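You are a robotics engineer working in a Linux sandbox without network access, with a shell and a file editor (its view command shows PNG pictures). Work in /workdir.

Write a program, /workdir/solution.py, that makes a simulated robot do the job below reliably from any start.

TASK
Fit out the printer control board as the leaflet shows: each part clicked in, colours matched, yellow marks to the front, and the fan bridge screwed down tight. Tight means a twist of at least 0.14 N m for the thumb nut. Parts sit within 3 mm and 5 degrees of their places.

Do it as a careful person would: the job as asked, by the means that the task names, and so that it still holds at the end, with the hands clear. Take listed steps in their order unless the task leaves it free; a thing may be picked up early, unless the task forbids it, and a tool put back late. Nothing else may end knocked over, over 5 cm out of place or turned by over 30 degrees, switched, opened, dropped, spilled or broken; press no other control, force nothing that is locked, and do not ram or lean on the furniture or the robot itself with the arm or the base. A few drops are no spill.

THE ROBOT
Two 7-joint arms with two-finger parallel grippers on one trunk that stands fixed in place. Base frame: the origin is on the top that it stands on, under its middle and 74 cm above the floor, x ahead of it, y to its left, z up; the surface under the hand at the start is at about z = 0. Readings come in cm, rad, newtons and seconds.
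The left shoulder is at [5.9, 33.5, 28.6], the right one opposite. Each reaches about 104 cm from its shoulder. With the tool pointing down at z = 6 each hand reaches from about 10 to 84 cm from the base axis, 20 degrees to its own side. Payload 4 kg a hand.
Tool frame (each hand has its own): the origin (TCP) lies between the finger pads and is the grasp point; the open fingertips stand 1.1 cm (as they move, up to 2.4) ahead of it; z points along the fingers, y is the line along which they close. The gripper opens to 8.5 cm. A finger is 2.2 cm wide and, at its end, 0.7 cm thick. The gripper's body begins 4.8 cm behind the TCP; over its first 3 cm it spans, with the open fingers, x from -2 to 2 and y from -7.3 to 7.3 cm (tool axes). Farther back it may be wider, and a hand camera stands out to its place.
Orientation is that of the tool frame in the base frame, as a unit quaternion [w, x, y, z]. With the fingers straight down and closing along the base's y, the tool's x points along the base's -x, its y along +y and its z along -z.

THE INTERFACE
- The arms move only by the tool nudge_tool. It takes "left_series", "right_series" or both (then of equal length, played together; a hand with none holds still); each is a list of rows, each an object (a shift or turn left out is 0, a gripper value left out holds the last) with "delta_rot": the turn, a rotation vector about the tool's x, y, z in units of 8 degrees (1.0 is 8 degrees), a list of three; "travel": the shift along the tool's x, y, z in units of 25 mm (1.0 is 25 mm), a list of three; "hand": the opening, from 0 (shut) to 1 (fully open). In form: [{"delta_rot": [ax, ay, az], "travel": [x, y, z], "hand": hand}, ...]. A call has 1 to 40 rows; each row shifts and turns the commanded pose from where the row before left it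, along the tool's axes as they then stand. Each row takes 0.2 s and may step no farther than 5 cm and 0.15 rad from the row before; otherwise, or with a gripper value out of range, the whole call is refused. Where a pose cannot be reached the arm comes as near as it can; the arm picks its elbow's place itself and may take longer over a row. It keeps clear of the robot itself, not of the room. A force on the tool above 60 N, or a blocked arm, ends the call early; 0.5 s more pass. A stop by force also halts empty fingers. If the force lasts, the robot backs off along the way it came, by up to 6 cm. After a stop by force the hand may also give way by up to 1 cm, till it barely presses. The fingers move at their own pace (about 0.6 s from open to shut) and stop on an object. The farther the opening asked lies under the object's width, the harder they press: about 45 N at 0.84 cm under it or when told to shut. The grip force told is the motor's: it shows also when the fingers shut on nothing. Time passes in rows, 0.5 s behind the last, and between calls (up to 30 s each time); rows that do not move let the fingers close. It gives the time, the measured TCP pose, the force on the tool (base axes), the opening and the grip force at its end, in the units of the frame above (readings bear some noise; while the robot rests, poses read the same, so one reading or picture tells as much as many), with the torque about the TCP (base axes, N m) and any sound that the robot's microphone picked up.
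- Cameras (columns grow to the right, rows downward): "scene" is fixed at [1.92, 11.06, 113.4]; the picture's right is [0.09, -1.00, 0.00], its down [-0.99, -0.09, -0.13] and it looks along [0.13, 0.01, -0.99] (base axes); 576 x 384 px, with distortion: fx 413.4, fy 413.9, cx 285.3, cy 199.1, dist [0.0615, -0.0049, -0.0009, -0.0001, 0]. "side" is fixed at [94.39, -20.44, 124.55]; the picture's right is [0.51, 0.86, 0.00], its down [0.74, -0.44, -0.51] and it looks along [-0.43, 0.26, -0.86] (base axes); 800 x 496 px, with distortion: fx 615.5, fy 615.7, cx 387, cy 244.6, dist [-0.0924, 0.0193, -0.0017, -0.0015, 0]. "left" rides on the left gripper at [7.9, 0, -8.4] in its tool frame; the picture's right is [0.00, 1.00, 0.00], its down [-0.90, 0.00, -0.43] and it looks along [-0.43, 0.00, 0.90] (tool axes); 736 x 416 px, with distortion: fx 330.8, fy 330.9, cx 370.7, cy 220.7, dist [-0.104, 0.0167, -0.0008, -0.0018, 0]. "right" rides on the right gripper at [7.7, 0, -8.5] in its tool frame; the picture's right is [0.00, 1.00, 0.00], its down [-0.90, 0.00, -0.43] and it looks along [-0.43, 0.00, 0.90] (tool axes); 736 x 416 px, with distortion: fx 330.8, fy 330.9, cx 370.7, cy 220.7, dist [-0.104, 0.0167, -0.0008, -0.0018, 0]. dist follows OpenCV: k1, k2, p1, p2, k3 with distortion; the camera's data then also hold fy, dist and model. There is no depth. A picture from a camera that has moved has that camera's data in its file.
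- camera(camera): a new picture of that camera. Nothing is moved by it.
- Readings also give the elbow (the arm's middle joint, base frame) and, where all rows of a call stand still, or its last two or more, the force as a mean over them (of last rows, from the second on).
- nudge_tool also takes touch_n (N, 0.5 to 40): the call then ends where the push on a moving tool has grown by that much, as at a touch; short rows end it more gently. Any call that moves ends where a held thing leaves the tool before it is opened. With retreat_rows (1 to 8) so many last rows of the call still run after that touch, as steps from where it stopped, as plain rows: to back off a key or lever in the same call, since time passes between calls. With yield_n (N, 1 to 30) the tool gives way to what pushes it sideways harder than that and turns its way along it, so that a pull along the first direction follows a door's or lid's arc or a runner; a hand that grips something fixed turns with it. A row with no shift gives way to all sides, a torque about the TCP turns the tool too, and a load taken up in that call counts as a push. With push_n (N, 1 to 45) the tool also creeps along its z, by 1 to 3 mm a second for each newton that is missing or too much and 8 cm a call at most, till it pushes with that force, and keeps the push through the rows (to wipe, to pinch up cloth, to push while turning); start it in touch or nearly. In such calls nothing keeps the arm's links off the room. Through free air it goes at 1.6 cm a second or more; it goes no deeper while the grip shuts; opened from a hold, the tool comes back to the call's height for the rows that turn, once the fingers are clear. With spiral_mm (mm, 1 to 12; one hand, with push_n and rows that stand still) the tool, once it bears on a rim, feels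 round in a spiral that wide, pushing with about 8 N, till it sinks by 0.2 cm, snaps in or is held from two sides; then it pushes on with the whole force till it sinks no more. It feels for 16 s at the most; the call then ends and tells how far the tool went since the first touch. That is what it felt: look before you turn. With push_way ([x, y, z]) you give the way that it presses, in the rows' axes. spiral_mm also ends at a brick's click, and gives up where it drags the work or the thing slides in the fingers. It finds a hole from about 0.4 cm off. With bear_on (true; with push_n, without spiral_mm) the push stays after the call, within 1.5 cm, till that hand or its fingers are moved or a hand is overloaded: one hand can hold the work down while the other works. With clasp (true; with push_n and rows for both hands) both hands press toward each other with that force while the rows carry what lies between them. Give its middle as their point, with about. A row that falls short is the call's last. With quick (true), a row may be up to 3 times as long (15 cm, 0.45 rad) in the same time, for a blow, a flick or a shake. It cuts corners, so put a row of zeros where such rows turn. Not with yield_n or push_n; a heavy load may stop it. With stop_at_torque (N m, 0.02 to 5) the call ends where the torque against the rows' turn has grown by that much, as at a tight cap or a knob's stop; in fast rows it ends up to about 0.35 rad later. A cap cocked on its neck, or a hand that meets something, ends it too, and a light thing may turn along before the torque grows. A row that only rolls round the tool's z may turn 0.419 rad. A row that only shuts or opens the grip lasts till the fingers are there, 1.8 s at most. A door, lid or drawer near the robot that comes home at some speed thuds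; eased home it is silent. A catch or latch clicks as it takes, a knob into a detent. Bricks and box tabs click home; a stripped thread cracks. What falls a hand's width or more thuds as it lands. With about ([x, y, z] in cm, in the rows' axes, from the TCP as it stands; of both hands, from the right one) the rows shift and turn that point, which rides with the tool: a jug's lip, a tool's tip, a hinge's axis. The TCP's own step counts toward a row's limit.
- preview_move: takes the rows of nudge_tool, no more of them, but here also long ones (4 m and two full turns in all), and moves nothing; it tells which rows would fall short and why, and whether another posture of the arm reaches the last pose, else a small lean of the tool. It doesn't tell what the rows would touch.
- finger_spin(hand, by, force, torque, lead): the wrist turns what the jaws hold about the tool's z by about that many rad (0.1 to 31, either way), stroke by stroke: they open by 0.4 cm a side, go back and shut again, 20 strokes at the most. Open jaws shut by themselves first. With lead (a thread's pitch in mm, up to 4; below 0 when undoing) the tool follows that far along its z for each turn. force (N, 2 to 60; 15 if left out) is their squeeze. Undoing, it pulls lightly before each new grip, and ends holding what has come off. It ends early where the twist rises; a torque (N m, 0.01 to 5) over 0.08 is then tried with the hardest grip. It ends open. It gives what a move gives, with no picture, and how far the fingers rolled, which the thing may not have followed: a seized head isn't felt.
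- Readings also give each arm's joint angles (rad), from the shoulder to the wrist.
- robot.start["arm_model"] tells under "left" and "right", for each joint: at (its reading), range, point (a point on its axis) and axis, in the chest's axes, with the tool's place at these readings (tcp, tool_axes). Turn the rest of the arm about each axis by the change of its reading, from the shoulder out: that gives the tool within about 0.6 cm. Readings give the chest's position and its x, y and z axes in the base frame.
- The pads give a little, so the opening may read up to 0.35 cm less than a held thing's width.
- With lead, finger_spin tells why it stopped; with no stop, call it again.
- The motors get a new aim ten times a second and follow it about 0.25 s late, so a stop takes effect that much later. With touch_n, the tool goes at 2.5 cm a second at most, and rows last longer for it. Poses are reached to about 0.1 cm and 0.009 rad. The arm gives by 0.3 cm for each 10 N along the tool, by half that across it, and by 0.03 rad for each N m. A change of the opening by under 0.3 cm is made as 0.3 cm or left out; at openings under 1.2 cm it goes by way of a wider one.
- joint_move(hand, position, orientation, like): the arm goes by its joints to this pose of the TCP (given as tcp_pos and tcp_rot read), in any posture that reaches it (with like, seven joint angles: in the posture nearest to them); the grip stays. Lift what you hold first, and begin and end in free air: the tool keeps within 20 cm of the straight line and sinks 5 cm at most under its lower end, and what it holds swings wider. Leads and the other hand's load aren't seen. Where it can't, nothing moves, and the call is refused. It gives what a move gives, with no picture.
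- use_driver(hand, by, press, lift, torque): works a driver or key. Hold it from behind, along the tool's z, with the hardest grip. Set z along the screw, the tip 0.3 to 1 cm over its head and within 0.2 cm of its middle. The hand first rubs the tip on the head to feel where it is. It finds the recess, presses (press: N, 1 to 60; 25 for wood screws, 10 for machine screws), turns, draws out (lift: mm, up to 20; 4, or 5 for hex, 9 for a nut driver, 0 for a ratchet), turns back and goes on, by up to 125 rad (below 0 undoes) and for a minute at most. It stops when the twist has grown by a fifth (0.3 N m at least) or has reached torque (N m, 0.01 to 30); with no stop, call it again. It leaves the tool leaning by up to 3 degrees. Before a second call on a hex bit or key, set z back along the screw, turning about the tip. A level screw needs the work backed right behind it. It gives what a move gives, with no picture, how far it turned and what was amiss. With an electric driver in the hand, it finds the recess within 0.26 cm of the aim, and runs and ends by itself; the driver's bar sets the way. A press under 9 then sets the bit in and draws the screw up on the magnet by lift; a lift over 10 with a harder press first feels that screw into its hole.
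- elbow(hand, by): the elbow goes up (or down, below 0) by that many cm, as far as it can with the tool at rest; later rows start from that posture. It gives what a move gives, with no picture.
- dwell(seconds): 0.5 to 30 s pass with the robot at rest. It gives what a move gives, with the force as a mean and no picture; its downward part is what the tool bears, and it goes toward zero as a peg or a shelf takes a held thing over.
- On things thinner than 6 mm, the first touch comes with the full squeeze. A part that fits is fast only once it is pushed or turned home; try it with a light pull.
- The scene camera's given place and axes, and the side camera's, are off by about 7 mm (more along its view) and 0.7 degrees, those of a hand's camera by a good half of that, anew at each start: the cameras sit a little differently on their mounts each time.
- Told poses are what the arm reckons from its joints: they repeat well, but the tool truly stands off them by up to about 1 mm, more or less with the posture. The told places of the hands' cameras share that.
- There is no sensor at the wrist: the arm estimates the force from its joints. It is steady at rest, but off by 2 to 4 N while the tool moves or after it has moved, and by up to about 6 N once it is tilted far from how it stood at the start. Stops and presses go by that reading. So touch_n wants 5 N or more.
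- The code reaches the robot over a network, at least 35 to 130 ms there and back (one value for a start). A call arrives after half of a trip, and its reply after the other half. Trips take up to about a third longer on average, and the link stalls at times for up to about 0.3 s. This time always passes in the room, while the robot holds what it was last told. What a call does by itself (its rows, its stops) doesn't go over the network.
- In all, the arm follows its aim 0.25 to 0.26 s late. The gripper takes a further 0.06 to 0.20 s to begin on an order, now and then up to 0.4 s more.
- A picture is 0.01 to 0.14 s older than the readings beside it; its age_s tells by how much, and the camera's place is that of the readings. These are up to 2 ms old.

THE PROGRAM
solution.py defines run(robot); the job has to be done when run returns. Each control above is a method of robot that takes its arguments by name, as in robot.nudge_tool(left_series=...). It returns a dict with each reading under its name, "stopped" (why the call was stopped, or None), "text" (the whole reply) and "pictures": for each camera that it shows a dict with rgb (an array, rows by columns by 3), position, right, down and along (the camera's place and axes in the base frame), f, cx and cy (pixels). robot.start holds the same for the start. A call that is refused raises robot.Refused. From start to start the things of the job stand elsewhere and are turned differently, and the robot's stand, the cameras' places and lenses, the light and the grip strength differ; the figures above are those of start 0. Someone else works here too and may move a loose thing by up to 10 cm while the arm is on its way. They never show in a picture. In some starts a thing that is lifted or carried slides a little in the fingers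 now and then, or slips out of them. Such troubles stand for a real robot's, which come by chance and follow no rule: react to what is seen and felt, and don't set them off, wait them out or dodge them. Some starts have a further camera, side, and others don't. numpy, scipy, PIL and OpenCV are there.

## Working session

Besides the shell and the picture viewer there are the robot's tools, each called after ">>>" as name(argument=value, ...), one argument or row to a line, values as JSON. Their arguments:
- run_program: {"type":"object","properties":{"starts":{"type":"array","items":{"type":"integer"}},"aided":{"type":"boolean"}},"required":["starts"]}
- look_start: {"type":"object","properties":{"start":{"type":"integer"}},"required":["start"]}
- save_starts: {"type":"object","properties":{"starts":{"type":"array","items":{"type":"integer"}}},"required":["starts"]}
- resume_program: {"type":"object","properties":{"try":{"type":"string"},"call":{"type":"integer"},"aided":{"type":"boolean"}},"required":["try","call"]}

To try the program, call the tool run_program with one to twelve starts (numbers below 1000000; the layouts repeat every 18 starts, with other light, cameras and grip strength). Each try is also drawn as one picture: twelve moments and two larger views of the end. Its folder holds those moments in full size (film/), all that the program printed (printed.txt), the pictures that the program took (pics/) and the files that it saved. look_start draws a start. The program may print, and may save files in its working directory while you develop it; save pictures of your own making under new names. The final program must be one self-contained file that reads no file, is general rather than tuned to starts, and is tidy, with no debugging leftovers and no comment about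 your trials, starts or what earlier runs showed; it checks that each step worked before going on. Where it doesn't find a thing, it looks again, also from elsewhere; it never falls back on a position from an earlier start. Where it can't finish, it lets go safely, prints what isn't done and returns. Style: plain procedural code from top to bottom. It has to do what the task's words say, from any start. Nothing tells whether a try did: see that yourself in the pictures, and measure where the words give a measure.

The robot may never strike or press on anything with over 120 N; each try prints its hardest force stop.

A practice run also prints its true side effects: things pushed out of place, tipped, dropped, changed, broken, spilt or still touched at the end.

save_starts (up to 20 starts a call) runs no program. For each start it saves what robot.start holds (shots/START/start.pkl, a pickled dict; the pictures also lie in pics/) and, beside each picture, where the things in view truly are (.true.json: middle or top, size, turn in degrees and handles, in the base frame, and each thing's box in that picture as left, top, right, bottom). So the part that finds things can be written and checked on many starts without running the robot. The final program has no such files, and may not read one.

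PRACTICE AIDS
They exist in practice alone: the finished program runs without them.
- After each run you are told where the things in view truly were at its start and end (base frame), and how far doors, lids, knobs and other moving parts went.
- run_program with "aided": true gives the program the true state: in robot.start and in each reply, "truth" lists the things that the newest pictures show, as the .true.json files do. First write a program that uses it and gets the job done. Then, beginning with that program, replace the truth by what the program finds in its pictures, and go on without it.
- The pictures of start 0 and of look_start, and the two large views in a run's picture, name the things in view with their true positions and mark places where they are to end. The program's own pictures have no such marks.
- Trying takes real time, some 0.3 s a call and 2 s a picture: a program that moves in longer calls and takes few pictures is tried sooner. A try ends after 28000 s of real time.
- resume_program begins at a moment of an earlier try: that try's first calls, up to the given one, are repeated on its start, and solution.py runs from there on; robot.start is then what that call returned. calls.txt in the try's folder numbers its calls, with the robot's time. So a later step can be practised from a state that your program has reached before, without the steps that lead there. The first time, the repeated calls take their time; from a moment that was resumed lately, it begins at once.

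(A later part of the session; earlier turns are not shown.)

```bash
cd /workdir/dev; cat src/41_moves.py src/42_cell.py src/50_look.py
```

```text
# ---------------------------------------------------------------- moving

def note_readings(cell, reply):
    for hand in cell.hands:
        if hand.name + "_tcp_pos" in reply:
            w, x, y, z = reply[hand.name + "_tcp_rot"]
            hand.tool = pose(Rotation.from_quat([x, y, z, w]).as_matrix(), np.array(reply[hand.name + "_tcp_pos"]))
            hand.joints = np.array(reply[hand.name + "_joint angles"], float)
            hand.gap = reply[hand.name + "_finger_gap"]
            hand.force = np.array(reply[hand.name + "_contact_force"], float)
    log_reply(cell, reply)  #DBG
    return reply


def rows_through(start, poses, step=4.8, sweep=0.145):
    """Rows that lead the tool from a pose through others, in steps no longer than given."""
    rows = []
    for end in poses:
        change = inverse(start) @ end
        vector = turn_vector(change[:3, :3])
        count = int(np.ceil(max(np.linalg.norm(change[:3, 3]) / step, np.linalg.norm(vector) / sweep, 1e-6)))
        for k in range(count):
            rows.append({"travel": (change[:3, 3] @ turn(vector * k / count) / count / 2.5).tolist(),
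                         "delta_rot": (vector / count / (8 * DEG)).tolist()})
        start = end
    return rows


def play(cell, hand, rows, **options):
    """Send rows to one arm, 40 at a time, till they are done or a call is stopped."""
    for first in range(0, len(rows), 40):
        reply = note_readings(cell, cell.robot.nudge_tool(**{hand.name + "_series": rows[first:first + 40]}, **options))
        if reply["stopped"]:
            break
    return reply


def slide(cell, hand, *poses, step=2.5, **options):
    """Move the tool along straight lines through the poses and let it come to rest."""
    return play(cell, hand, rows_through(hand.tool, poses, step) + [{}, {}], **options)


def settle(cell, hand, target):
    """Take out what is left between the tool and its target after a move."""
    for _ in range(2):
        if not is_near(hand.tool, target, 0.07, 0.006):
            slide(cell, hand, target)


def set_gap(cell, hand, gap):
    return play(cell, hand, [{"hand": float(np.clip(gap / FULL_GAP, 0, 1))}])


def other_of(cell, hand):
    return cell.hands[hand is cell.hands[0]]


def arm_now(hand):
    return arm_balls(hand, hand.joints, hand_balls(hand.gap, load_of(hand)))


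def known_things(cell, without=None):
    """The furniture and every part that is not in a hand, as (thing, pose) pairs."""
    return list(cell.furniture.values()) + [(p.thing, p.frame) for p in cell.parts if p.frame is not None
                                            and p is not without and all(h.held is not p for h in cell.hands)]


def obstacles(cell, without=None):
    return known_things(cell, without) + cell.clutter


def fill_path(waypoints, step=0.05):
    pieces = [np.linspace(a, b, int(np.abs(b - a).max() / step) + 2)[1:] for a, b in zip(waypoints, waypoints[1:])]
    return np.concatenate([[waypoints[0]]] + pieces)


def path_is_clear(hand, path, balls, things, other_arm, at_ends):
    """Whether a path keeps its distance, which may shrink only close to its ends."""
    moved = np.r_[0, np.cumsum(np.abs(np.diff(path, axis=0)).max(1))] * 4
    needed = np.minimum(2.0, np.minimum(at_ends[0] + moved, at_ends[1] + moved[-1] - moved) - 0.3)
    return all((arm_clearance(hand, path[2::every], balls, things, other_arm) >= needed[2::every]).all()
               for every in (6, 1) if len(path) > 2)


def plan_path(hand, goal, balls, things, other_arm):
    """Waypoints in joint space from the present posture to the goal, or None."""
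    ends = np.array([hand.joints, goal])
    tools, at_ends = tool_at(hand, ends), arm_clearance(hand, ends, balls, things, other_arm)
    if at_ends[1] < 0:
        return None
    stages = [[[], []]]
    for back, up in ((0, 6), (5, 5), (4, 14), (6, 26)):
        raised = pose(at=up * Z) @ tools @ shift(z=-back)
        joints, reached = solve_arm(hand, raised, ends)
        stages.append([[joints[k]] if reached[k] else stages[-1][k] for k in (0, 1)])
    routes = [a[0] + b[1] for a, b in itertools.product(stages, stages)]
    random = np.random.default_rng(1)
    for _ in range(40):
        stage = stages[random.integers(len(stages))]
        middle = ends.mean(0) * [1, 0.5, 1, 0.8, 1, 1, 1] + random.normal(0, 0.45, 7)
        routes.append(stage[0] + [np.clip(middle, hand.limits[0] + 0.2, hand.limits[1] - 0.2)] + stage[1])
    routes = {np.array(route).tobytes(): np.array([ends[0]] + route + [goal]) for route in routes}
    for route in sorted(routes.values(), key=lambda r: np.linalg.norm(np.diff(r, axis=0), axis=1).sum()):
        if path_is_clear(hand, fill_path(route), balls, things, other_arm, at_ends):
            return route
    return None


def thin_out(tools):
    """The fewest of the poses that can follow each other as single rows."""
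    kept = [0]
    for k in range(2, len(tools)):
        change = inverse(tools[kept[-1]]) @ tools[k]
        if np.linalg.norm(change[:3, 3]) > 4.8 or angle_between(change[:3, :3], np.eye(3)) > 0.145:
            kept.append(k - 1)
    return tools[kept[1:] + [len(tools) - 1]]


def rows_fall_short(cell, hand, poses):
    poses = np.asarray(poses)[np.unique(np.linspace(0, len(poses) - 1, 40).round().astype(int))]
    reply = cell.robot.preview_move(**{hand.name + "_series": rows_through(hand.tool, poses, 400, 3)})
    if "short" in reply["text"]: log("preview", reply["text"][:260])  #DBG
    return "short" in reply["text"]


def follow(cell, hand, route, target, onward=()):
    """Drive along a route in joint space to the target: by rows where they get there, else by joints."""
    start, tools = hand.tool, thin_out(tool_at(hand, fill_path(route, 0.01)))
    tools[-1] = target
    if not rows_fall_short(cell, hand, list(tools) + list(onward)):
        reply = slide(cell, hand, *tools, step=4.9)
    else:
        for joints in fill_path(route, 1.2)[1:]:
            tool = tool_at(hand, joints)[0]
            x, y, z, w = Rotation.from_matrix(tool[:3, :3]).as_quat()
            try:
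                reply = note_readings(cell, cell.robot.joint_move(
                    hand=hand.name, position=tool[:3, 3].tolist(), orientation=[w, x, y, z], like=joints.tolist()))
            except cell.robot.Refused as refusal:
                log("joint_move refused", refusal)  #DBG
                return False
            if reply["stopped"]:
                break
    if reply["stopped"] and hand.held is None:
        shy_away(cell, hand, np.concatenate([[start], tools]))
    return not reply["stopped"] and is_near(hand.tool, target, 0.6, 0.05)


def shy_away(cell, hand, tools):
    """After meeting something unknown on the way: go back a bit, and keep away from there from now on."""
    stop = np.linalg.norm(tools[:, :3, 3] - hand.tool[:3, 3], axis=1).argmin()
    ahead = carry(tools[min(stop + 1, len(tools) - 1)], -5 * Z)
    cell.clutter.append((shape([rod("vague", *ahead[:2], 0, ahead[2], 8)]), pose()))
    slide(cell, hand, *tools[max(stop - 4, 0):max(stop, 1)][::-1])


def is_near(a, b, distance, angle):
    return np.linalg.norm(a[:3, 3] - b[:3, 3]) < distance and angle_between(a[:3, :3], b[:3, :3]) < angle


def effort(hand, joints):
    """Roughly the seconds that it takes to get into postures, plus a charge for strained joints."""
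    away = np.abs(joints - hand.joints) * [2.2, 2.2, 2.0, 1.8, 1.6, 1.4, 1.3]
    return np.linalg.norm(away, axis=-1) + 3 * (strain(hand, joints) ** 2).sum(-1)


def make_way(cell, hand, sweep):
    """Move an idle arm till it is clear of the balls that the other arm will sweep through."""
    balls, things = hand_balls(hand.gap, load_of(hand)), obstacles(cell)
    here = hand.tool[:3, 3]
    places = [here + [x, hand.side * y, z] for x in (-10, 0, 10) for y in (0, 12, 25) for z in (6, 16)]
    places += [(x, hand.side * y, 30) for x, y in ((40, 25), (40, 45), (30, 65), (10, 75), (-15, 70))]
    rolls = [turn(a * Z) @ DOWN for a in np.arange(4) * np.pi / 2] + [hand.tool[:3, :3]]
    targets = np.array([pose(rot, np.array(place, float)) for place in places for rot in rolls])
    index, joints = postures(hand, targets, 2)
    free = (k for k in np.argsort(effort(hand, joints)) if arm_clearance(hand, joints[k], balls, things, sweep)[0] > 3.5)
    for k in itertools.islice(free, 6):
        route = plan_path(hand, joints[k], balls, things, arm_now(other_of(cell, hand)))
        if route is not None and follow(cell, hand, route, targets[index[k]]):
            return True
    return False


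def go(cell, hand, joints, target, onward=(), may_shoo=True):
    """Bring the tool to the target in the given posture; the other arm makes way if it has to."""
    other = other_of(cell, hand)
    balls, things = hand_balls(hand.gap, load_of(hand)), obstacles(cell)
    route = plan_path(hand, joints, balls, things, None if may_shoo else arm_now(other))
    if route is None:
        return False
    if may_shoo:
        beyond = solve_arm(hand, np.array(onward), np.tile(joints, (len(onward), 1)))[0] if len(onward) else []
        middles, radii = arm_balls(hand, fill_path(list(route) + list(beyond), 0.12), balls)
        sweep = middles[:, radii > 1].reshape(1, -1, 3), np.tile(radii[radii > 1] + 2.5, len(middles))
        if ball_clearance(*arm_now(other), *sweep)[0] < 1.5:
            make_way(cell, other, sweep)
            route = plan_path(hand, joints, balls, things, arm_now(other))
    return route is not None and follow(cell, hand, route, target, onward)


def go_near(cell, hand, target, may_shoo=True):
    """Go to a target close by without changing the kind of posture."""
    joints, reached = solve_arm(hand, target[None], hand.joints[None])
    return reached[0] and go(cell, hand, joints[0], target, may_shoo=may_shoo)


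def reaches(hand, poses, things, balls, least=0.0):
    """Postures for runs of tool poses (runs x poses) that go through without the arm touching anything.

    Gives the index of the run and the posture at its first pose for each."""
    index, joints = postures(hand, poses[:, 0])
    good, onward = np.ones(len(index), bool), joints
    for k in range(poses.shape[1] if len(index) else 0):
        if k:
            onward, reached = solve_arm(hand, poses[index, k], onward, 7)
            good &= reached
        good &= arm_clearance(hand, onward, balls, things) > least
    return index[good], joints[good]


def go_to_best(cell, options, may_shoo=True):
    """Go to the cheapest of (hand, targets, costs) options that is in reach. Gives the hand and target."""
    choices, things = [], obstacles(cell)
    for hand, targets, costs in options:
        index, joints = postures(hand, targets)
        if len(index):
            clear = arm_clearance(hand, joints, hand_balls(hand.gap, load_of(hand)), things) > 1.0
            totals = np.broadcast_to(costs, len(targets))[index] + effort(hand, joints)
            choices += [(totals[k], hand, joints[k], targets[index[k]]) for k in np.flatnonzero(clear)]
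    for _, hand, joints, target in sorted(choices, key=lambda c: c[0])[:8]:
        if go(cell, hand, joints, target, may_shoo=may_shoo):
            return hand, target
        if len(obstacles(cell)) != len(things):
            break
    return None, None


def make_parts():
    """The parts in the leaflet's order, each with its place on the board and the turns that leave it the same."""
    same = np.eye(4)[None]
    either_way = pose(yaws(2))
    rows = [(colour + " stepper driver", driver_shape(colour), (x, 3.8, SOCKET_TOP), same)
            for colour, x in DRIVER_PLACES.items()]
    rows += [("relay", relay_shape(), (3.0, -0.8, SOCKET_TOP), same),
             ("processor module", processor_shape(), (-1.4, -2.2, SOCKET_TOP), same),
             ("red fuse", fuse_shape("red"), (-7.2, -0.8, SOCKET_TOP), either_way),
             ("blue fuse", fuse_shape("blue"), (-7.2, -4.4, SOCKET_TOP), either_way),
             ("orange terminal block", terminal_shape("orange", 1.51), (7.8, -4.8, 1.0), same),
             ("green terminal block", terminal_shape("green", 2.03), (3.4, -4.8, 1.0), same)]
    spacer, nut = ring_shape("orange", 3.4, 1.3), ring_shape("brass", 1.3, 2.18)
    any_way = [np.r_[pose(yaws(8)), pose(yaws(8) @ turn(np.pi * X), height * Z)] for height in (3.4, 1.3)]
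    rows += [(name + " spacer", spacer, (x, 3.8, 0), any_way[0]) for name, x in (("left", -9.2), ("right", 9.2))]
    rows += [("fan bridge", bridge_shape(), (0, 3.8, 3.4), either_way)]
    rows += [(name + " thumb nut", nut, (x, 3.8, 3.8), any_way[1]) for name, x in (("left", -9.2), ("right", 9.2))]
    return [Record(name=name, thing=thing, place=shift(*place), turns=turns, frame=None, fitted=False,
                   failed_grips=[])
            for name, thing, place, turns in rows]


def make_cell(robot):
    """All that is known about the robot and the table. Until it has been seen, the table counts as piled high."""
    hands = [make_hand(name, robot.start) for name in ("left", "right")]
    trunk = [rod("vague", 0, 0, 0, 5, 10), box("vague", -2, 0, 5, 11, 19, 6.4)]
    for hand in hands:
        trunk += [rod("vague", *hand.points[0, :2], 0, 18, 9.4),
                  box("vague", hand.points[0, 0] - 4, hand.points[0, 1], 0, 10, 4, 6)]
    unseen = shape([box("vague", 58, 0, 0, 26.5, 70, 200), box("vague", 0, 80, 0, 26.5, 50, 56),
                    box("vague", 0, 0, 0, 7, 50, 200)])
    cell = Record(robot=robot, hands=hands, parts=make_parts(), clutter=[(unseen, pose())], furniture={
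        "trunk": (shape(trunk), pose()),
        "mast": (shape([box("vague", 0, 0, 0, 130, 6.5, 4)]), pose(turn(-12.3 * DEG * Y), (0, 0, 9)))})
    note_readings(cell, robot.start)
    for hand in hands:
        hand.camera = inverse(hand.tool) @ make_view(robot.start["pictures"][hand.name], hand.mount).told
    return cell


# ---------------------------------------------------------------- looking

SURVEY = [(38, 16), (13, 16), (16, 52), (46, 50), (36, 36)]
SECOND_SURVEY = [(26, 2), (4, 14), (6, 48), (28, 58), (54, 32), (24, 26)]


def take_view(cell, hand):
    view = make_view(note_readings(cell, cell.robot.camera(camera=hand.name))["pictures"][hand.name], hand.mount)
    usual = np.median(hand.gains, 0) if hand.gains else table_gain(view.image, np.ones(3) / 255, 0.2)
    view.gain, other = table_gain(view.image, usual, 0.09), other_of(cell, hand)
    hand.gains.append(view.gain)
    view.tool = hand.tool = view.told @ inverse(hand.camera)
    view.hand = hand.name
    view.hiders = [(finger_shape(h.gap), h.tool) for h in (hand, other)] + arm_shapes(hand)[:2] + arm_shapes(other)
    view.gap = hand.gap; view.tag = getattr(cell, "tag", None); dump("view", dict(packview(view), truth=getattr(cell, "truth", None)))  #DBG
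    return view


def aim_camera(hand, point, distance, rots):
    """Tool poses with the given orientations that put a point on the camera's axis."""
    return pose(rots, point - (rots @ (hand.camera[:3, 3] + distance * hand.camera[:3, 2])))


def leaning(rolls, leans):
    """Orientations of a tool that points down, turned about the vertical and leaning about its own y."""
    return np.array([turn(roll * Z) @ DOWN @ turn(lean * Y) for roll in rolls for lean in leans])


def survey(cell, spots):
    """Pictures from high above the spots, each hand on its own side."""
    views = []
    cell.tag = "survey"  #DBG
    for hand in cell.hands:
        for x, y in spots:
            targets = aim_camera(hand, np.array([x, hand.side * y, 0.0]), 42, leaning([0, np.pi], [25 * DEG]))
            go_to_best(cell, [(hand, targets, 0)])
            views.append(take_view(cell, hand))
    return views


def map_of(cell, views):
    return table_map(views, known_things(cell)) * cell.table[..., None]


def inspect_board(cell, board):
    """Close pictures of the board from three sides with each hand."""
    views = []
    cell.tag = "board"  #DBG
    for hand in cell.hands:
        for roll, lean in ((0, 0), (90, 15), (-90, -5)):
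            rolls = np.arctan2(board[1, 1], board[0, 1]) + roll * DEG + np.array([0, 0.3, -0.3])
            if go_to_best(cell, [(hand, aim_camera(hand, board[:3, 3], 21, leaning(rolls, [lean * DEG])), [0, 1, 1])])[0]:
                views.append(take_view(cell, hand))
    return views


def find_furniture(cell, views, evidence_map):
    """Add the leaflet, the parts holder, the fan bridge and its rest to what is known."""
    foot, agreement = find_leaflet(views, evidence_map, cell.board)
    cell.furniture.update(leaflet=(LEAFLET, foot @ LEAFLET_LEAN), foot=(LEAFLET_FOOT, foot))
    log("leaflet", agreement, foot[:3, 3])  #DBG
    frames = stamp(layer(evidence_map, "white"), HOLDER, "white", HALF_TURN, 2)
    frame, agreement = best_level_fit(HOLDER, frames + [half_turned(f) for f in frames], views, known_things(cell))
    if agreement > 0.3:
        cell.furniture["holder"] = HOLDER, frame
    log("holder", agreement, frame[:3, 3])  #DBG
    bridge = part_named(cell, "fan bridge")
    fit = locate_bridge(bridge.thing, views, evidence_map, known_things(cell))
    if fit and fit.colours > 1:
        bridge.frame = fit.frame
        near = np.linalg.norm(GRID - fit.frame[:3, 3], axis=2) < 25
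        frames = stamp(layer(evidence_map, "pale") * near, REST, "pale", HALF_TURN, 2)
        frames.append(pose(turn(np.arctan2(fit.frame[1, 0], fit.frame[0, 0]) * Z), fit.frame[:3, 3] * [1, 1, 0]))
        frames = [frame @ shift(x) for frame in frames for x in (-1.2, 0, 1.2)]
        frame, agreement = best_level_fit(REST, frames, views, known_things(cell))
        if agreement > 0.18:
            cell.furniture["rest"] = REST, frame
        log("bridge", fit.colours, fit.edges, fit.frame[:3, 3], "rest", agreement, frame[:3, 3])  #DBG


def part_named(cell, name):
    return next(part for part in cell.parts if part.name == name)


def find_missing(cell, views):
    """Look in the views for every part whose place is not known."""
    evidence_map, bridge = map_of(cell, views), part_named(cell, "fan bridge")
    if bridge.frame is None:
        fit = locate_bridge(bridge.thing, views, evidence_map, known_things(cell))
        bridge.frame = fit.frame if fit and fit.colours > 1 else None
    find_parts([p for p in cell.parts if p.frame is None and p is not bridge], views, evidence_map, known_things(cell))


def note_clutter(cell, views):
    inside = cv2.erode(cell.table.astype(np.uint8), np.ones((9, 9)))
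    cell.clutter = find_clutter(views, map_of(cell, views) * inside[..., None], known_things(cell))
    log("clutter", [np.r_[bounds(t)[0][:2], bounds(t)[1]].round().astype(int).tolist() for t, _ in cell.clutter])  #DBG


def study_table(cell):
    """Find the board and all else on the table, and set the cameras right. False if there is no board."""
    views = []
    for spots in (SURVEY, SECOND_SURVEY):
        views += survey(cell, spots)
        evidence_map = table_map(views, known_things(cell))
        cell.table = table_extent(evidence_map)
        board = find_board(views, evidence_map * cell.table[..., None])
        if board is not None:
            break
    else:
        return False
    cell.furniture["board"] = BOARD, board
    note_clutter(cell, views)
    foot = find_leaflet(views, evidence_map, board)[0]
    cell.clutter += [(LEAFLET, foot @ shift(y=-2) @ LEAFLET_LEAN), (LEAFLET_FOOT, foot)]
    cell.board = calibrate(cell.hands, views + inspect_board(cell, board), board)
    cell.furniture["board"] = BOARD, cell.board
    find_furniture(cell, views, map_of(cell, views))
    find_missing(cell, views)
    if any(part.frame is None for part in cell.parts):
        views += survey(cell, SECOND_SURVEY)
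        find_missing(cell, views)
    note_clutter(cell, views)
    return True


def look_at(cell, point, hands):
    """Two close views of a point, taken side by side, and the hand that took them."""
    options, things = [], obstacles(cell)
    for hand in hands:
        balls = hand_balls(hand.gap)
        for distance, charge in ((19, 0), (25, 4), (33, 8)):
            targets = aim_camera(hand, point, distance, leaning(np.arange(8) * np.pi / 4, np.array([0, 15, -15]) * DEG))
            free = np.minimum(*(room_clearance(things, carry(targets @ shift(y=y), balls[:, :3]), balls[:, 3])
                                for y in (-5.5, 5.5))) > 1.5
            if free.any():
                options.append((hand, targets[free] @ shift(y=-5.5), charge + (hand.side * point[1] < -5) * 3))
    hand, target = go_to_best(cell, options)
    if hand is None:
        return None, []
    views = [take_view(cell, hand)]
    for step in (shift(y=11), shift(y=-7, z=-3), shift(x=6, z=-3)):
        if len(views) == 1 and go_near(cell, hand, target @ step):
            views.append(take_view(cell, hand))
    return hand, views
```

```bash
cd /workdir/dev; cat src/60_grips.py src/70_handle.py
```

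```text
# ---------------------------------------------------------------- planning grips

PAD_HALF = 1.1
BETWEEN_HANDS = 0.25


def profile(thing, axis):
    """The thing seen along an axis: the cells of its outline, where it begins and ends in each, and a cell's area."""
    step = 0.06 + np.linalg.norm(np.subtract(*bounds(thing))) / 250
    plane = turn_onto(Z, axis)[:, :2].T
    ends = corners_of(thing) @ plane.T
    lines = [np.arange(low + step / 3, high, step) for low, high in zip(ends.min(0), ends.max(0))]
    cells = np.stack(np.meshgrid(*lines), -1).reshape(-1, 2) @ plane
    near, far = (side * (cast(thing, cells - 30 * side * axis, np.tile(side * axis, (len(cells), 1)))[0] - 30)
                 for side in (1, -1))
    inside = np.isfinite(near)
    return cells[inside], near[inside], far[inside], step ** 2


def sample_grips(thing, axis, ways):
    """Grips that close along an axis of the thing and come in one of the ways.

    For each: the tool's pose in the thing's frame, the width, and the size and place of the patch of contact."""
    cells, near, far, area = profile(thing, axis)
    grips = []
    for way in ways:
        across = np.cross(axis, way)
        u, v = cells @ across, cells @ way
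        depths = np.arange(v.min() + 0.25, min(v.max() + 0.5, v.min() + 3), 0.06)
        for side in middle_of(thing) @ across + np.arange(-12, 13) * 0.14:
            swept = (np.abs(u - side) < PAD_HALF + 0.18) & (v < depths[:, None] + 0.12)
            low, high = np.where(swept, near, 99).min(1), np.where(swept, far, -99).max(1)
            touch = (np.abs(u - side) < PAD_HALF - 0.08) & (v < depths[:, None] - 0.05) & \
                (near < low[:, None] + 0.07) & (far > high[:, None] - 0.07)
            count = touch.sum(1)
            keep = (count * area > 0.06) & (high - low < FULL_GAP - 1.5)
            width = (high - low)[keep]
            at = side * across + np.outer(depths[keep] - finger_tip(width), way) + np.outer((high + low)[keep] / 2, axis)
            grips.append((pose(np.stack([across, axis, way], 1), at), width, np.sqrt(count[keep] * area),
                          (touch[keep] @ u) / count[keep] - side))
    return [np.concatenate(column) for column in zip(*grips)]


def join_grips(samples):
    """Samples as one record, each grip with the hand either way round."""
    tools, width, hold, off = (np.concatenate(column) for column in zip(*samples))
    return Record(tools=np.r_[tools, half_turned(tools)], width=np.tile(width, 2), hold=np.tile(hold, 2),
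                  off=np.abs(np.tile(off, 2)))


def select(grips, which):
    return Record(**{name: column[which] for name, column in vars(grips).items()})


def jaw_axes(thing):
    return yaws(4, np.pi)[:, :, 0] if thing.round.all() else np.array([X, Y])


def hand_clearance(tools, gaps, things, table=True):
    """The room that the hand has in each pose, with its own opening."""
    clear, gaps = np.zeros(len(tools)), np.round(gaps, 1)
    for gap in np.unique(gaps):
        balls = hand_balls(gap)
        clear[gaps == gap] = room_clearance(things, carry(tools[gaps == gap], balls[:, :3]), balls[:, 3], table, 0.4)
    return clear


def tip_corners(tools, widths):
    """The corners of the fingertips in each pose."""
    signs = np.array(list(itertools.product((-1, 1), (-1, 1), (0, 0.7))))
    x, y = np.tile(signs[:, 0] * PAD_HALF, (len(tools), 1)), signs[:, 1] * (widths[:, None] / 2 + signs[:, 2])
    return carry(tools, np.stack([x, y, finger_tip(widths)[:, None] + 0 * x], -1))


def seats(cell, part):
    """The poses in which the part counts as fitted."""
    return cell.board @ part.place @ part.turns


def fitting_room(cell, part, tools, widths):
    """For each grip and seat, the room that the hand has when it lets go there; -9 if it leans too far."""
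    goals = seats(cell, part)[None] @ tools[:, None]
    upright = goals[..., 2, 2] < -np.cos((5 if "nut" in part.name else 20) * DEG)
    room, things = np.full(upright.shape, -9.0), obstacles(cell, part)
    widths = np.broadcast_to(widths[:, None], upright.shape)[upright]
    room[upright] = np.minimum(*(hand_clearance(goals[upright], widths + more, things) for more in (0, 0.9)))
    return room


def free_top(thing, tools, widths):
    """How much of the thing's upper end each grip leaves for the other hand."""
    low, high = bounds(thing)
    heights, ways = tip_corners(tools, widths)[..., 2], tools[:, 2, 2]
    free = np.where(ways > -0.12, high[2] - heights.max(1) + 2 * np.minimum(ways, 0), 0)
    if thing.round.all():
        free = np.maximum(free, np.where(ways < 0.12, heights.min(1) - low[2] - 2 * np.maximum(ways, 0), 0))
    return free


def best_of_each(groups, values, count):
    """The indices of the highest values, no two from the same group."""
    order = np.argsort(-values)
    return order[np.sort(np.unique(groups[order], axis=0, return_index=True)[1])][:count]


def picking_grips(cell, part):
    """Collision-free grips on a part where it lies, with the opening to come in with and a value each.

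    Best are grips in which it can be fitted, then those that leave its top to the other hand."""
    thing, frame = part.thing, part.frame
    down, samples = -frame[2, :3], []
    for axis in np.r_[jaw_axes(thing), [Z]]:
        if abs(axis @ down) < 0.75:
            steep = unit(down - (axis @ down) * axis)
            square = [way for way in np.r_[[Z, np.cross(Z, axis)], [-Z, -np.cross(Z, axis)]] if way @ steep > 0.5]
            leans = np.array([0, 13, -13, 27, -27, 42, -42]) * DEG
            samples.append(sample_grips(thing, axis, [way for way in square if abs(way @ axis) < 0.01] +
                                        list(turn(np.outer(leans, axis)) @ steep)))
    grips = join_grips(samples)
    centre = centre_of(part)
    things = [(t, f) for t, f in obstacles(cell, part) if distance_to(t, carry(inverse(f), centre[None]))[0] < 22]
    close = [(t, f) for t, f in things if distance_to(t, carry(inverse(f), centre[None]))[0] < 4]
    tips = room_clearance(close, tip_corners(frame @ grips.tools, grips.width), np.zeros(8))
    lean = np.arccos(np.clip(-(frame @ grips.tools)[:, 2, 2], -1, 1))
    free = free_top(thing, grips.tools, grips.width) - BETWEEN_HANDS
    upright = -grips.tools[:, 2, 2] if not thing.round.all() else np.abs(grips.tools[:, 2, 2])
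    grips.value = 2.5 * np.minimum(grips.hold, 0.55) + 0.7 * np.minimum(grips.hold, 1.1) - 0.9 * lean ** 2 - \
        0.1 * grips.off + 1.5 * np.minimum(tips, 0.12)
    grips.direct = 5 - 4 * np.sqrt(1 - np.minimum(upright, 1)) - 0.6 * grips.off
    grips.direct *= upright > np.cos((5 if "nut" in part.name else 20) * DEG)
    grips.passing = (free > 0.4) * (1 + 1.6 * np.minimum(free, 0.85) - 0.6 * np.maximum(lean - 0.5, 0))
    grips = select(grips, (tips > 0.05) & (lean < 62 * DEG))
    bins = np.c_[grips.tools[:, :3, 1:3].reshape(-1, 6) * 20, grips.tools[:, :3, 3] / 0.28].round()
    grips = select(grips, np.unique(np.concatenate([best_of_each(bins, grips.value + bonus, count) for bonus, count in (
        (0, 300), (grips.direct, 100), (grips.passing, 300))])))
    tools = frame @ grips.tools
    rooms = [np.minimum.reduce([hand_clearance(tools @ shift(z=-back), grips.width + more, things, False) for back in (0, 1.2, 2.5)])
             for more in (1.1, 0.5)]
    grips.opening = grips.width + np.where(rooms[0] > 0.12, 1.1, 0.5)
    room = np.minimum(np.where(rooms[0] > 0.12, rooms[0], rooms[1]), hand_clearance(tools, grips.width, things, False))
    fits = grips.direct > 0
    grips.direct[fits] *= fitting_room(cell, part, grips.tools[fits], grips.width[fits]).max(1, initial=-9) > 0.1
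    grips.value += np.maximum(grips.direct, grips.passing) + 0.8 * np.minimum(room, 0.4) - 0.4 * (rooms[0] <= 0.12)
    return select(grips, (room > 0.04) & (hand_clearance(tools, grips.opening, []) > 0.04))


def plan_pick(cell, part, favourite):
    """The best ways to pick a part up, as (hand, posture before the grip, tool in the part's frame, width, opening)."""
    grips = picking_grips(cell, part)
    for tool in part.failed_grips:
        grips.value -= 2.0 * (angle_between(grips.tools[:, :3, :3], tool[:3, :3]) < 0.3)
    grips = select(grips, best_of_each((grips.tools[:, :3, 1:3].reshape(-1, 6) * 20).round(), grips.value, 30))
    tools, choices = part.frame @ grips.tools, []
    for hand in cell.hands if len(tools) else []:
        runs = np.stack([tools @ shift(z=-3), tools], 1)
        index, joints = reaches(hand, runs, obstacles(cell, part), HAND_BALLS, 0.3)
        values = grips.value[index] - 0.06 * effort(hand, joints) - 0.3 * (hand is not favourite)
        choices += [(value, hand, posture, grips.tools[k], grips.width[k], grips.opening[k])
                    for value, k, posture in zip(values, index, joints)]
    choices.sort(key=lambda choice: -choice[0])
    if choices: k = [t is choices[0][3] or np.allclose(t, choices[0][3]) for t in grips.tools].index(True); log("   pick plan", choices[0][1].name, "value", choices[0][0], "hold", grips.hold[k], "direct", grips.direct[k], "pass", grips.passing[k], "w", grips.width[k], grips.opening[k], "lean", np.arccos(min(1, -tools[k][2, 2])) / DEG, "jaw", grips.tools[k][:3, 1], "way", grips.tools[k][:3, 2], len(choices))  #DBG
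    return [choice[1:] for choice in choices[:6]]


def plan_hand_over(cell, giver):
    """The best ways for the other hand to take a part by its top.

    Each is the part's pose, the taker's tool in the part's frame, the width, and the two postures."""
    part, taker = giver.held, other_of(cell, giver)
    thing, given = part.thing, inverse(part.in_hand)
    ways = [-Z, Z] if thing.round.all() else [-Z]
    axes = [unit(given[:3, 1] * [1, 1, 0] + 1e-6 * X)] if thing.round.all() else jaw_axes(thing)
    grips = join_grips([sample_grips(thing, axis, ways) for axis in axes])
    grips = select(grips, (grips.off < 0.15) & (grips.hold > 0.3))
    holding = hand_balls(giver.gap)
    apart = np.full(len(grips.width), 9.0)
    for gap in np.unique(grips.width.round(1)):
        which = grips.width.round(1) == gap
        for balls in (hand_balls(gap), hand_balls(gap + 1.2)):
            apart[which] = np.minimum(apart[which], room_clearance(
                [(finger_shape(giver.gap), given)], carry(grips.tools[which], balls[:, :3]), balls[:, 3], False))
    grips = select(grips, apart > BETWEEN_HANDS - 0.03)
    grips = select(grips, fitting_room(cell, part, grips.tools, grips.width).max(1, initial=-9) > 0.12)
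    camera_side = (grips.tools[:, :3, 0] @ given[:3, 2] < -0.5)
    grips.value = 1.5 * np.minimum(grips.hold, 1.1) - grips.off + 0.8 * camera_side
    grips = select(grips, best_of_each(grips.tools[:, :3, 1:3].reshape(-1, 6).round(1), grips.value, 3))
    things, choices = obstacles(cell), []
    for tool, width, value in zip(grips.tools, grips.width, grips.value):
        balls = hand_balls(width + 1.2)
        if ball_clearance(carry(tool, balls[:, :3])[None], balls[:, 3], carry(given, HAND_BALLS[:, :3])[None], HAND_BALLS[:, 3])[0] < 0.5:
            continue
        upright = turn_onto(unit(given[:3, 2] + tool[:3, 2]), -Z)
        hinge = unit(np.cross(given[:3, 2], tool[:3, 2]))
        rots = (yaws(12)[:, None] @ upright @ turn(np.outer([0, 0.3, -0.3], hinge))).reshape(-1, 3, 3)
        rots = rots[taker.side * (rots @ (given[:3, 2] - tool[:3, 2]))[:, 1] > 0.2]
        spots = open_spots(cell, 12.0, 7)
        frames = pose(rots, spots[:, None]).reshape(-1, 4, 4)
        first, giving = reaches(giver, np.stack([frames @ given, frames @ given @ shift(z=-4)], 1), things, holding, 2)
        if not len(first):
            continue
        usable = np.unique(first)
        second, taking = reaches(taker, frames[usable, None] @ tool @ np.array([shift(y=5, z=-5), pose()]), things, balls, 2)
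        pairs = np.argwhere(first[:, None] == usable[second])
        costs = effort(giver, giving)[pairs[:, 0]] + effort(taker, taking)[pairs[:, 1]]
        costs += 1.5 * (first[pairs[:, 0]] // len(rots)) / len(spots)
        for k in np.argsort(costs)[:25]:
            a, b = pairs[k]
            clear = ball_clearance(*arm_balls(giver, giving[a], HAND_BALLS[:2]), *arm_balls(taker, taking[b], HAND_BALLS[:2]))
            if clear[0] > 4:
                choices.append((0.15 * costs[k] - value, frames[first[a]], tool, width, giving[a], taking[b]))
    choices.sort(key=lambda choice: choice[0])
    log("   hand-over plan", len(grips.value), grips.hold, grips.width, grips.value, len(choices), *([choices[0][1][:3, 3], "tip z", carry(choices[0][2], finger_tip(choices[0][3]) * Z), "jaw", choices[0][2][:3, 1]] if choices else []))  #DBG
    return [choice[1:] for choice in choices[:4]]


def open_spots(cell, height, count):
    """Places over the table between the arms, well apart, the ones with most room around them first."""
    spots = GRID[::6, ::6][cv2.erode(cell.table.astype(np.uint8), np.ones((41, 41)), borderValue=0)[::6, ::6] > 0]
    spots = spots[(spots[:, 0] > 20) & (spots[:, 0] < 55) & (np.abs(spots[:, 1]) < 42)]
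    room = np.minimum.reduce([distance_to(t, carry(inverse(f), spots)) for t, f in obstacles(cell)])
    tall = np.minimum.reduce([distance_to(t, carry(inverse(f), spots + 18 * Z)) for t, f in obstacles(cell)])
    values = np.minimum(room, 6) + 0.6 * np.minimum(tall, 17) - 0.03 * np.abs(spots[:, 1])
    chosen = []
    for spot in spots[np.argsort(-values)]:
        if len(chosen) < count and all(np.linalg.norm(spot - other) > 11 for other in chosen):
            chosen.append(spot)
    return np.array(chosen) * [1, 1, 0] + height * Z


# ---------------------------------------------------------------- handling parts

def squared_up(thing, frame):
    """A ring's pose with its x level and its z not downward; other poses as they are."""
    if not thing.round.all():
        return frame
    axis = frame[:3, 2] * np.sign(frame[2, 2] + 1e-9)
    level = unit(np.cross(Z, axis)) if axis[2] < 0.999 else unit(np.cross(Y, axis))
    rot = np.stack([level, np.cross(axis, level), axis], 1)
    return pose(rot, carry(frame, middle_of(thing)) - rot @ middle_of(thing))


def look_for(cell, part):
    """Find a part anew from close by. Gives the hand that looked and its views, or None and no views."""
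    centre = centre_of(part)
    hand, views = look_at(cell, centre, cell.hands)
    known, fit = known_things(cell, part), None
    if views and part.name == "fan bridge":
        fit = locate_bridge(part.thing, views, table_map(views, known), known)
    elif views:
        fit = locate_part(part.thing, views, centre, 0.7, known, part.frame)
    if fit: log("   looked", hand.name, len(views), carry(fit.frame, middle_of(part.thing)), "tilt", np.arccos(fit.frame[2, 2].clip(-1, 1)) / DEG, "colours", fit.colours, "edges", fit.edges)  #DBG
    part.frame = squared_up(part.thing, fit.frame) if fit and fit.colours > 0.8 and fit.edges > 0.2 else None
    return hand, views


def refit(thing, frame, views, known, spread, axes):
    """A fit close to a known pose."""
    radius = np.linalg.norm(np.subtract(*bounds(thing))) / 2 + 0.8
    closeups = [evidence(view, carry(frame, middle_of(thing)), radius, known) for view in views]
    return judge(thing, *fit_edges(thing, frame, views, (7, 4, 2, 2), edge_step(thing), spread, axes, known), closeups)


def grip(cell, hand, width):
    """Shut the fingers; whether they stop on something of about that width."""
    set_gap(cell, hand, 0)
    log("   grip", hand.name, hand.gap, "for", width)  #DBG
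    return max(width - 0.45, 0.15) < hand.gap < width + 0.3


def pick_up(cell, part):
    """Look at a part, grip it and lift it. Gives the hand that holds it, or None."""
    looker, views = look_for(cell, part)
    if part.frame is None:
        return None
    for hand, posture, tool, width, opening in plan_pick(cell, part, looker):
        target = part.frame @ tool
        if go(cell, hand, posture, target @ shift(z=-3), onward=[target]):
            break
    else:
        return None
    views.append(take_view(cell, hand))
    fit = refit(part.thing, part.frame, views[-1:], known_things(cell, part), [0.3, 0.3, 0.005, 0.003, 0.003, 0.05], np.eye(3))
    log("   before grip", (fit.frame - part.frame)[:3, 3], fit.colours, fit.edges)  #DBG
    if fit.colours < 0.8:
        return None
    target = pose(at=carry(fit.frame, middle_of(part.thing)) - centre_of(part)) @ target
    set_gap(cell, hand, opening)
    slide(cell, hand, target @ shift(z=-2.5), target @ shift(z=-0.8), step=1.2)
    before = hand.force
    slide(cell, hand, target, step=0.3)
    settle(cell, hand, target)
    log("   at grip", (inverse(target) @ hand.tool)[:3, 3], hand.force - before)  #DBG
    if not grip(cell, hand, width):
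        part.failed_grips.append(tool)
        set_gap(cell, hand, opening)
        slide(cell, hand, target @ shift(z=-3))
        return None
    hand.held, part.in_hand = part, inverse(hand.tool) @ target @ inverse(tool)
    slide(cell, hand, shift(z=1) @ hand.tool, shift(z=4) @ hand.tool, step=1.0)
    return hand


def see_in_hand(cell, hand):
    """Take a view and find in it how the held part sits between the fingers."""
    part, view = hand.held, take_view(cell, hand)
    fit = refit(part.thing, view.tool @ part.in_hand, [view], known_things(cell), [0.3, 0.03, 0.02, 0.005, 0.1, 0.005], view.tool[:3, :3])
    change = inverse(view.tool) @ fit.frame @ inverse(part.in_hand)
    log("   in hand", carry(inverse(view.tool) @ fit.frame, middle_of(part.thing)) - carry(part.in_hand, middle_of(part.thing)), turn_vector(change[:3, :3]) / DEG, fit.colours, fit.edges)  #DBG
    part.in_hand = inverse(view.tool) @ fit.frame
    dump("held", dict(name=part.name, in_hand=part.in_hand))  #DBG
    return view


def hand_over(cell, giver):
    """Pass a part to the other hand, which takes it by its top. Gives that hand, or None."""
    part, taker = giver.held, other_of(cell, giver)
    for frame, tool, width, giving, taking in plan_hand_over(cell, giver):
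        if go(cell, giver, giving, frame @ inverse(part.in_hand)):
            set_gap(cell, taker, width + 2.5)
            if go(cell, taker, taking, frame @ tool @ shift(y=5, z=-5), onward=[frame @ tool], may_shoo=False):
                break
    else:
        return None
    views = [take_view(cell, taker)]
    slide(cell, taker, giver.tool @ part.in_hand @ tool @ shift(z=-2.5))
    views.append(take_view(cell, taker))
    frame = giver.tool @ part.in_hand
    fit = refit(part.thing, frame, views, known_things(cell), [0.3, 0.3, 0.3, 0.03, 0.03, 0.03], None)
    log("   offered", (inverse(frame) @ fit.frame)[:3, 3], turn_vector((inverse(frame) @ fit.frame)[:3, :3]) / DEG, fit.colours, fit.edges)  #DBG
    dump("offered", dict(name=part.name, frame=fit.frame))  #DBG
    target = pose(at=carry(fit.frame, middle_of(part.thing)) - carry(frame, middle_of(part.thing))) @ frame @ tool
    set_gap(cell, taker, width + 1.2)
    slide(cell, taker, target @ shift(z=-1.2), target, step=0.6)
    settle(cell, taker, target)
    log("   at take", (inverse(target) @ taker.tool)[:3, 3], taker.force)  #DBG
    if not grip(cell, taker, width):
        set_gap(cell, taker, width + 1.2)
        slide(cell, taker, target @ shift(z=-5))
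        return None
    log("   both", taker.force, giver.force)  #DBG
    set_gap(cell, giver, max(giver.gap, np.subtract(*bounds(part.thing)[::-1]) @ np.abs(part.in_hand[1, :3])) + 1.2)
    giver.held, taker.held, part.in_hand = None, part, inverse(taker.tool) @ target @ inverse(tool)
    slide(cell, giver, giver.tool @ shift(z=-4), step=1.0)
    return taker


def carry_to_seat(cell, hand, height):
    """Bring the held part above its place. Gives the seat's pose on the board, or None."""
    part = hand.held
    tool = inverse(part.in_hand)
    room = fitting_room(cell, part, tool[None], np.array([hand.gap]))[0]
    goals = seats(cell, part)[room > 0]
    log("   seat room", room.max())  #DBG
    if not len(goals):
        return None
    runs = np.stack([shift(z=height) @ goals @ tool, goals @ tool], 1)
    index, joints = reaches(hand, runs, obstacles(cell), HAND_BALLS, 0.5)
    for k in np.argsort(effort(hand, joints) - 4 * room[room > 0][index])[:5]:
        if go(cell, hand, joints[k], runs[index[k], 0], onward=[runs[index[k], 1]]):
            return inverse(cell.board) @ goals[index[k]]
    return None


def see_board(cell, view, hand):
    """The board's pose as one view has it."""
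    known = [(p.thing, p.frame) for p in cell.parts if p.fitted]
    known += [(hand.held.thing, view.tool @ hand.held.in_hand)] if hand.held else []
    frame, matches = fit_edges(BOARD, cell.board, [view], (5, 3, 2), 0.3, (0.3, 0.3, 0.05, 0.001, 0.001, 0.01), known=known)
    log("   board seen", (inverse(cell.board) @ frame)[:3, 3], turn_vector((inverse(cell.board) @ frame)[:3, :3]) / DEG, edge_agreement(matches, frame))  #DBG
    return frame if edge_agreement(matches, frame) > 0.3 else cell.board
```

>>> resume_program(
  try="010_start54",
  call=52,
)

```text
start 54: the program ran to its end; ended at 269 s after 166 calls; force stops 0; side effects: none; picture: runs/011_start54/film.png
truly, at the start (base frame, cm): orange spacer middle [9.9, -9.0, 1.7], turned -46.0 degrees; orange spacer middle [35.5, -29.7, 1.7], turned -54.0 degrees; fan bridge middle [51.7, -19.7, 1.0], turned -174.0 degrees; purple stepper driver middle [28.7, 39.9, 0.7], turned -85.0 degrees; red stepper driver middle [22.5, 31.4, 0.7], turned 31.0 degrees; blue stepper driver middle [23.6, 53.4, 0.7], turned 174.0 degrees; white stepper driver middle [42.2, 58.7, 0.7], turned 171.0 degrees; processor module middle [43.0, 34.4, 0.7], turned 71.0 degrees; black relay middle [19.3, 37.4, 0.8], turned 89.0 degrees; red fuse middle [41.2, -5.7, 0.2], turned -112.0 degrees; blue fuse middle [24.1, 10.4, 0.2], turned -107.0 degrees; green terminal block middle [20.1, -7.3, 0.7], turned -75.0 degrees; orange terminal block middle [21.4, 4.9, 0.7], turned 142.0 degrees; thumb nut middle [28.1, -19.1, 1.3], turned -165.0 degrees; thumb nut middle [12.1, -16.1, 0.7], turned 65.0 degrees; cone insert middle [43.3, 69.5, 2.2], turned 90.0 degrees
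truly, at the end (base frame, cm): orange spacer middle [9.9, -9.0, 1.7], turned -46.0 degrees; orange spacer middle [35.5, -29.7, 1.7], turned -54.0 degrees; fan bridge middle [51.7, -19.7, 1.0], turned -174.0 degrees; purple stepper driver middle [39.0, 19.5, 3.6], turned -90.0 degrees; red stepper driver middle [22.5, 31.4, 0.7], turned 31.0 degrees; blue stepper driver middle [23.6, 53.4, 0.7], turned 174.0 degrees; white stepper driver middle [42.2, 58.7, 0.7], turned 171.0 degrees; processor module middle [43.0, 34.5, 0.7], turned 70.0 degrees; black relay middle [19.3, 37.4, 0.8], turned 89.0 degrees; red fuse middle [34.5, 21.2, 2.8], turned 90.0 degrees; blue fuse middle [24.1, 10.4, 0.2], turned -107.0 degrees; green terminal block middle [20.1, -7.3, 0.7], turned -75.0 degrees; orange terminal block middle [21.4, 4.9, 0.7], turned 142.0 degrees; thumb nut middle [28.1, -19.1, 1.3], turned -165.0 degrees; thumb nut middle [12.1, -16.1, 0.7], turned 65.0 degrees; leaflet middle [58.5, 14.9, 13.3], turned -89.0 degrees
```

```bash
cd /workdir/runs/011_start54; ls; cat log.txt; tail -3 calls.txt
```

```text
calls.txt
dump.pkl
film
film.png
log.txt
pics
printed.txt
solution.py
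[  77|  52] ==== processor module
[  84|  63]    looked left 2 [43.05 34.3   0.64] tilt 0.00 colours 2.53 edges 0.83
[  84|  64]    pick plan left value 7.23 hold 0.58 direct 5.00 pass 0.00 w 1.80 2.90 lean 0.00 jaw [1. 0. 0.] way [ 0. -0. -1.] 51
[  88|  67]    before grip [0.06 0.04 0.  ] 2.35 0.73
[  94|  73]    at grip [-0.06 -0.02 -0.01] [ 0.6 -0.2  1.1]
[  95|  73]    grip left 1.20 for 1.80
[  98|  75] ==== purple stepper driver
[ 101|  82]    looked left 2 [28.77 39.95  0.71] tilt 103.09 colours 2.68 edges 0.81
[ 101|  82]    pick plan right value 4.01 hold 0.55 direct 0.00 pass 2.36 w 2.04 3.14 lean 13.00 jaw [-0. -1. -0.] way [-1.  0.  0.] 56
[ 108|  89]    before grip [ 0.05 -0.13  0.  ] 2.51 0.86
[ 112|  93]    at grip [-0.02  0.03 -0.01] [ 1.  -0.1  0.4]
[ 114|  93]    grip right 2.03 for 2.04
[ 115|  98]    in hand [-0.04 -0.01 -0.  ] [ 0.02 -0.7  -0.01] 1.71 0.62
[ 115|  99]    hand-over plan 3 [0.92 1.05 1.05] [1.2  0.92 0.92] [2.18 1.56 1.56] 68 [23. 19. 12.] tip z [0.   0.25 0.77] jaw [ 0. -1.  0.]
[ 128| 121]    offered [ 0.06 -0.11 -0.18] [-0.36 -2.04 -0.61] 1.88 0.57
[ 134| 128]    at take [ 0.03 -0.02  0.  ] [-0.8 -0.1  0.3]
[ 135| 130]    grip left 1.20 for 1.20
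[ 135| 130]    both [ 0.5 -1.6  0.7] [-1.8  1.9 -0.7]
[ 138| 137]    in hand [ 0.05 -0.01  0.  ] [-0.01  1.79  0.01] 0.89 0.97
[ 138| 137]    seat room 0.40
[ 150| 154]    in hand [-0.16  0.   -0.  ] [-0.01  0.65  0.02] -0.44 0.60
[ 150| 154]    board seen [-0.08 -0.09  0.04] [ 0.   -0.01  0.  ] 0.73
[ 154| 161]    in hand [-0. -0.  0.] [-0.01 -0.19  0.02] -0.64 0.75
[ 154| 161]    board seen [-0.06 -0.1   0.05] [ 0.02 -0.04 -0.04] 0.78
[ 158| 166]    step 0 [ 0.02 -0.02  0.71] [ 0.1 -0.3  0. ] 1.20
[ 159| 167]    step 1 [ 0.01 -0.03  0.62] [ 0.3 -0.5  0.4] 1.20
[ 160| 169]    step 2 [ 0.01 -0.02  0.62] [-0.3 -0.2  2.8] 1.20
[ 162| 170]    step 3 [ 0.01 -0.02  0.62] [-0.7  0.1  5.3] 1.20
[ 163| 172]    step 4 [ 0.01 -0.02  0.62] [-1.3  0.3  7.7] 1.20
[ 164| 173]    step 5 [ 0.01 -0.02  0.62] [-1.8  0.5 10.2] 1.20
[ 165| 175]    step 6 [ 0.01 -0.02  0.62] [-2.3  0.7 12.7] 1.20
[ 166| 176]    step 7 [ 0.02 -0.02  0.62] [-2.8  1.1 15.1] 1.20
[ 167| 178]    step 8 [0.02 0.01 0.59] [-3.4  1.8 16.7] 1.20
[ 168| 179]    step 9 [0.02 0.01 0.58] [-4.2  1.5 19.8] 1.20
[ 170| 181]    step 10 [0.02 0.01 0.58] [-4.2  1.4 19.9] 1.20
[ 171| 182]    step 11 [0.03 0.01 0.57] [-4.7  1.6 22. ] 1.20
[ 172| 183]    step 12 [0.03 0.   0.51] [-4.6  1.9 23.3] 1.20
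[ 173| 184]    step 13 [0.05 0.   0.4 ] [-5.1  2.2 25.7] 1.20
[ 174| 186]    step 14 [0.05 0.   0.37] [-4.7  1.4 26.4] 1.20
[ 175| 188]    step 15 [ 0.05 -0.01  0.35] [-4.7  1.3 27.3] 1.20
[ 177| 189]    step 16 [ 0.04 -0.01  0.27] [-4.6  1.5 28.5] 1.20
[ 178| 191]    step 17 [ 0.05 -0.01  0.25] [-4.9  1.7 30. ] 1.20
[ 179| 192]    step 18 [ 0.05 -0.01  0.24] [-5.4  2.  32.7] 1.20
[ 180| 194]    step 19 [ 0.05 -0.01  0.23] [-5.9  2.2 35.1] 1.20
[ 183| 201]    seated [-0.06 -0.02  0.64] 1.13 0.30
[ 183| 201] ==== red fuse
[ 192| 214]    looked right 2 [41.29 -5.78  0.21] tilt 86.68 colours 3.01 edges 0.73
[ 192| 214]    pick plan right value 3.06 hold 0.32 direct 0.00 pass 1.79 w 1.85 2.95 lean 0.00 jaw [1. 0. 0.] way [ 0.    1.   -0.06] 112
[ 195| 220]    before grip [0.03 0.02 0.  ] 3.98 0.79
[ 200| 227]    at grip [-0.01  0.01  0.01] [-0.3  0.8 -0.4]
[ 201| 228]    grip right 1.84 for 1.85
[ 203| 232]    in hand [-0.01  0.   -0.  ] [-0.01  0.39  0.21] 3.83 0.87
[ 203| 233]    hand-over plan 3 [0.46 0.97 0.97] [1.91 0.51 0.51] [1.46 1.44 1.44] 50 [32. 34. 12.] tip z [0.   0.   0.79] jaw [ 0. -1.  0.]
[ 221| 261]    offered [-0.16 -0.12  0.1 ] [-1.03 -0.6   0.53] 1.72 0.90
[ 224| 265]    at take [-0.02  0.   -0.01] [-0.6  0.9  0.5]
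[ 225| 267]    grip left 0.51 for 0.51
[ 225| 267]    both [-0.8  1.5  0.7] [-1.  -0.4  0.9]
[ 228| 275]    in hand [ 0.02 -0.02 -0.  ] [ 0.03 -1.7  -0.03] 0.48 0.97
[ 228| 275]    seat room 0.40
[ 234| 288]    in hand [0.01 0.   0.  ] [0.   1.33 0.  ] 0.01 0.11
[ 234| 289]    board seen [-0.07 -0.1   0.04] [ 0.03 -0.02  0.01] 0.62
[ 237| 294]    in hand [ 0. -0.  0.] [0.01 0.18 0.  ] -0.22 0.18
[ 237| 294]    board seen [-0.07 -0.11  0.02] [ 0.03 -0.03 -0.01] 0.61
[ 241| 299]    step 0 [0.   0.06 0.76] [-0.1 -0.1  0.2] 0.51
[ 242| 301]    step 1 [0.01 0.04 0.7 ] [1.2 0.2 1.1] 0.51
[ 243| 303]    step 2 [0.02 0.05 0.65] [0.6 0.5 2.1] 0.51
[ 244| 304]    step 3 [0.03 0.02 0.54] [ 1.9 -1.1  2.5] 0.51
[ 246| 306]    step 4 [0.03 0.05 0.5 ] [ 1.8 -1.4  5. ] 0.51
[ 247| 307]    step 5 [0.03 0.05 0.5 ] [ 1.8 -1.4  5.1] 0.51
[ 248| 310]    step 6 [0.04 0.03 0.45] [ 0.6 -0.2  7.7] 0.51
[ 249| 312]    step 7 [0.05 0.   0.37] [ 0.3 -0.7  9.3] 0.51
[ 250| 314]    step 8 [0.04 0.01 0.33] [ 1.1 -1.3 10. ] 0.51
[ 251| 316]    step 9 [0.05 0.01 0.28] [ 0.2  0.  12.4] 0.51
[ 252| 318]    step 10 [0.04 0.02 0.27] [ 0.7 -1.4 13.3] 0.51
[ 254| 319]    reply {'heard': 'snap'}
[ 254| 319]    step 11 [ 0.05  0.01 -0.04] [1.1 0.1 9.4] 0.51
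[ 255| 321]    step 12 [ 0.05  0.02 -0.07] [ 1.1 -0.7 11.1] 0.51
[ 256| 322]    step 13 [ 0.05  0.02 -0.08] [ 0.7 -0.6 14. ] 0.51
[ 257| 324]    step 14 [ 0.06  0.02 -0.09] [ 0.3 -0.3 16.8] 0.51
[ 258| 326]    step 15 [ 0.07  0.02 -0.1 ] [ 1.   1.2 19.2] 0.51
[ 259| 327]    step 16 [ 0.07  0.02 -0.1 ] [ 1.   1.2 19.1] 0.51
[ 260| 329]    step 17 [ 0.07  0.04 -0.24] [ 1.5  0.8 19.2] 0.51
[ 262| 331]    step 18 [ 0.08  0.03 -0.38] [ 2.2  0.2 18.3] 0.51
[ 263| 332]    step 19 [ 0.1   0.03 -0.38] [ 1.8  0.4 21.8] 0.51
[ 264| 333]    step 20 [ 0.1   0.03 -0.39] [ 1.2  0.6 24.6] 0.51
[ 265| 335]    step 21 [ 0.1   0.03 -0.39] [ 1.2  0.6 24.6] 0.51
[ 269| 341]    seated [ 0.   -0.02  0.1 ] 1.26 0.35
[ 269| 341] cpu 16.63
216 267.4 s nudge_tool
217 268.8 s nudge_tool
218 268.8 s camera
```

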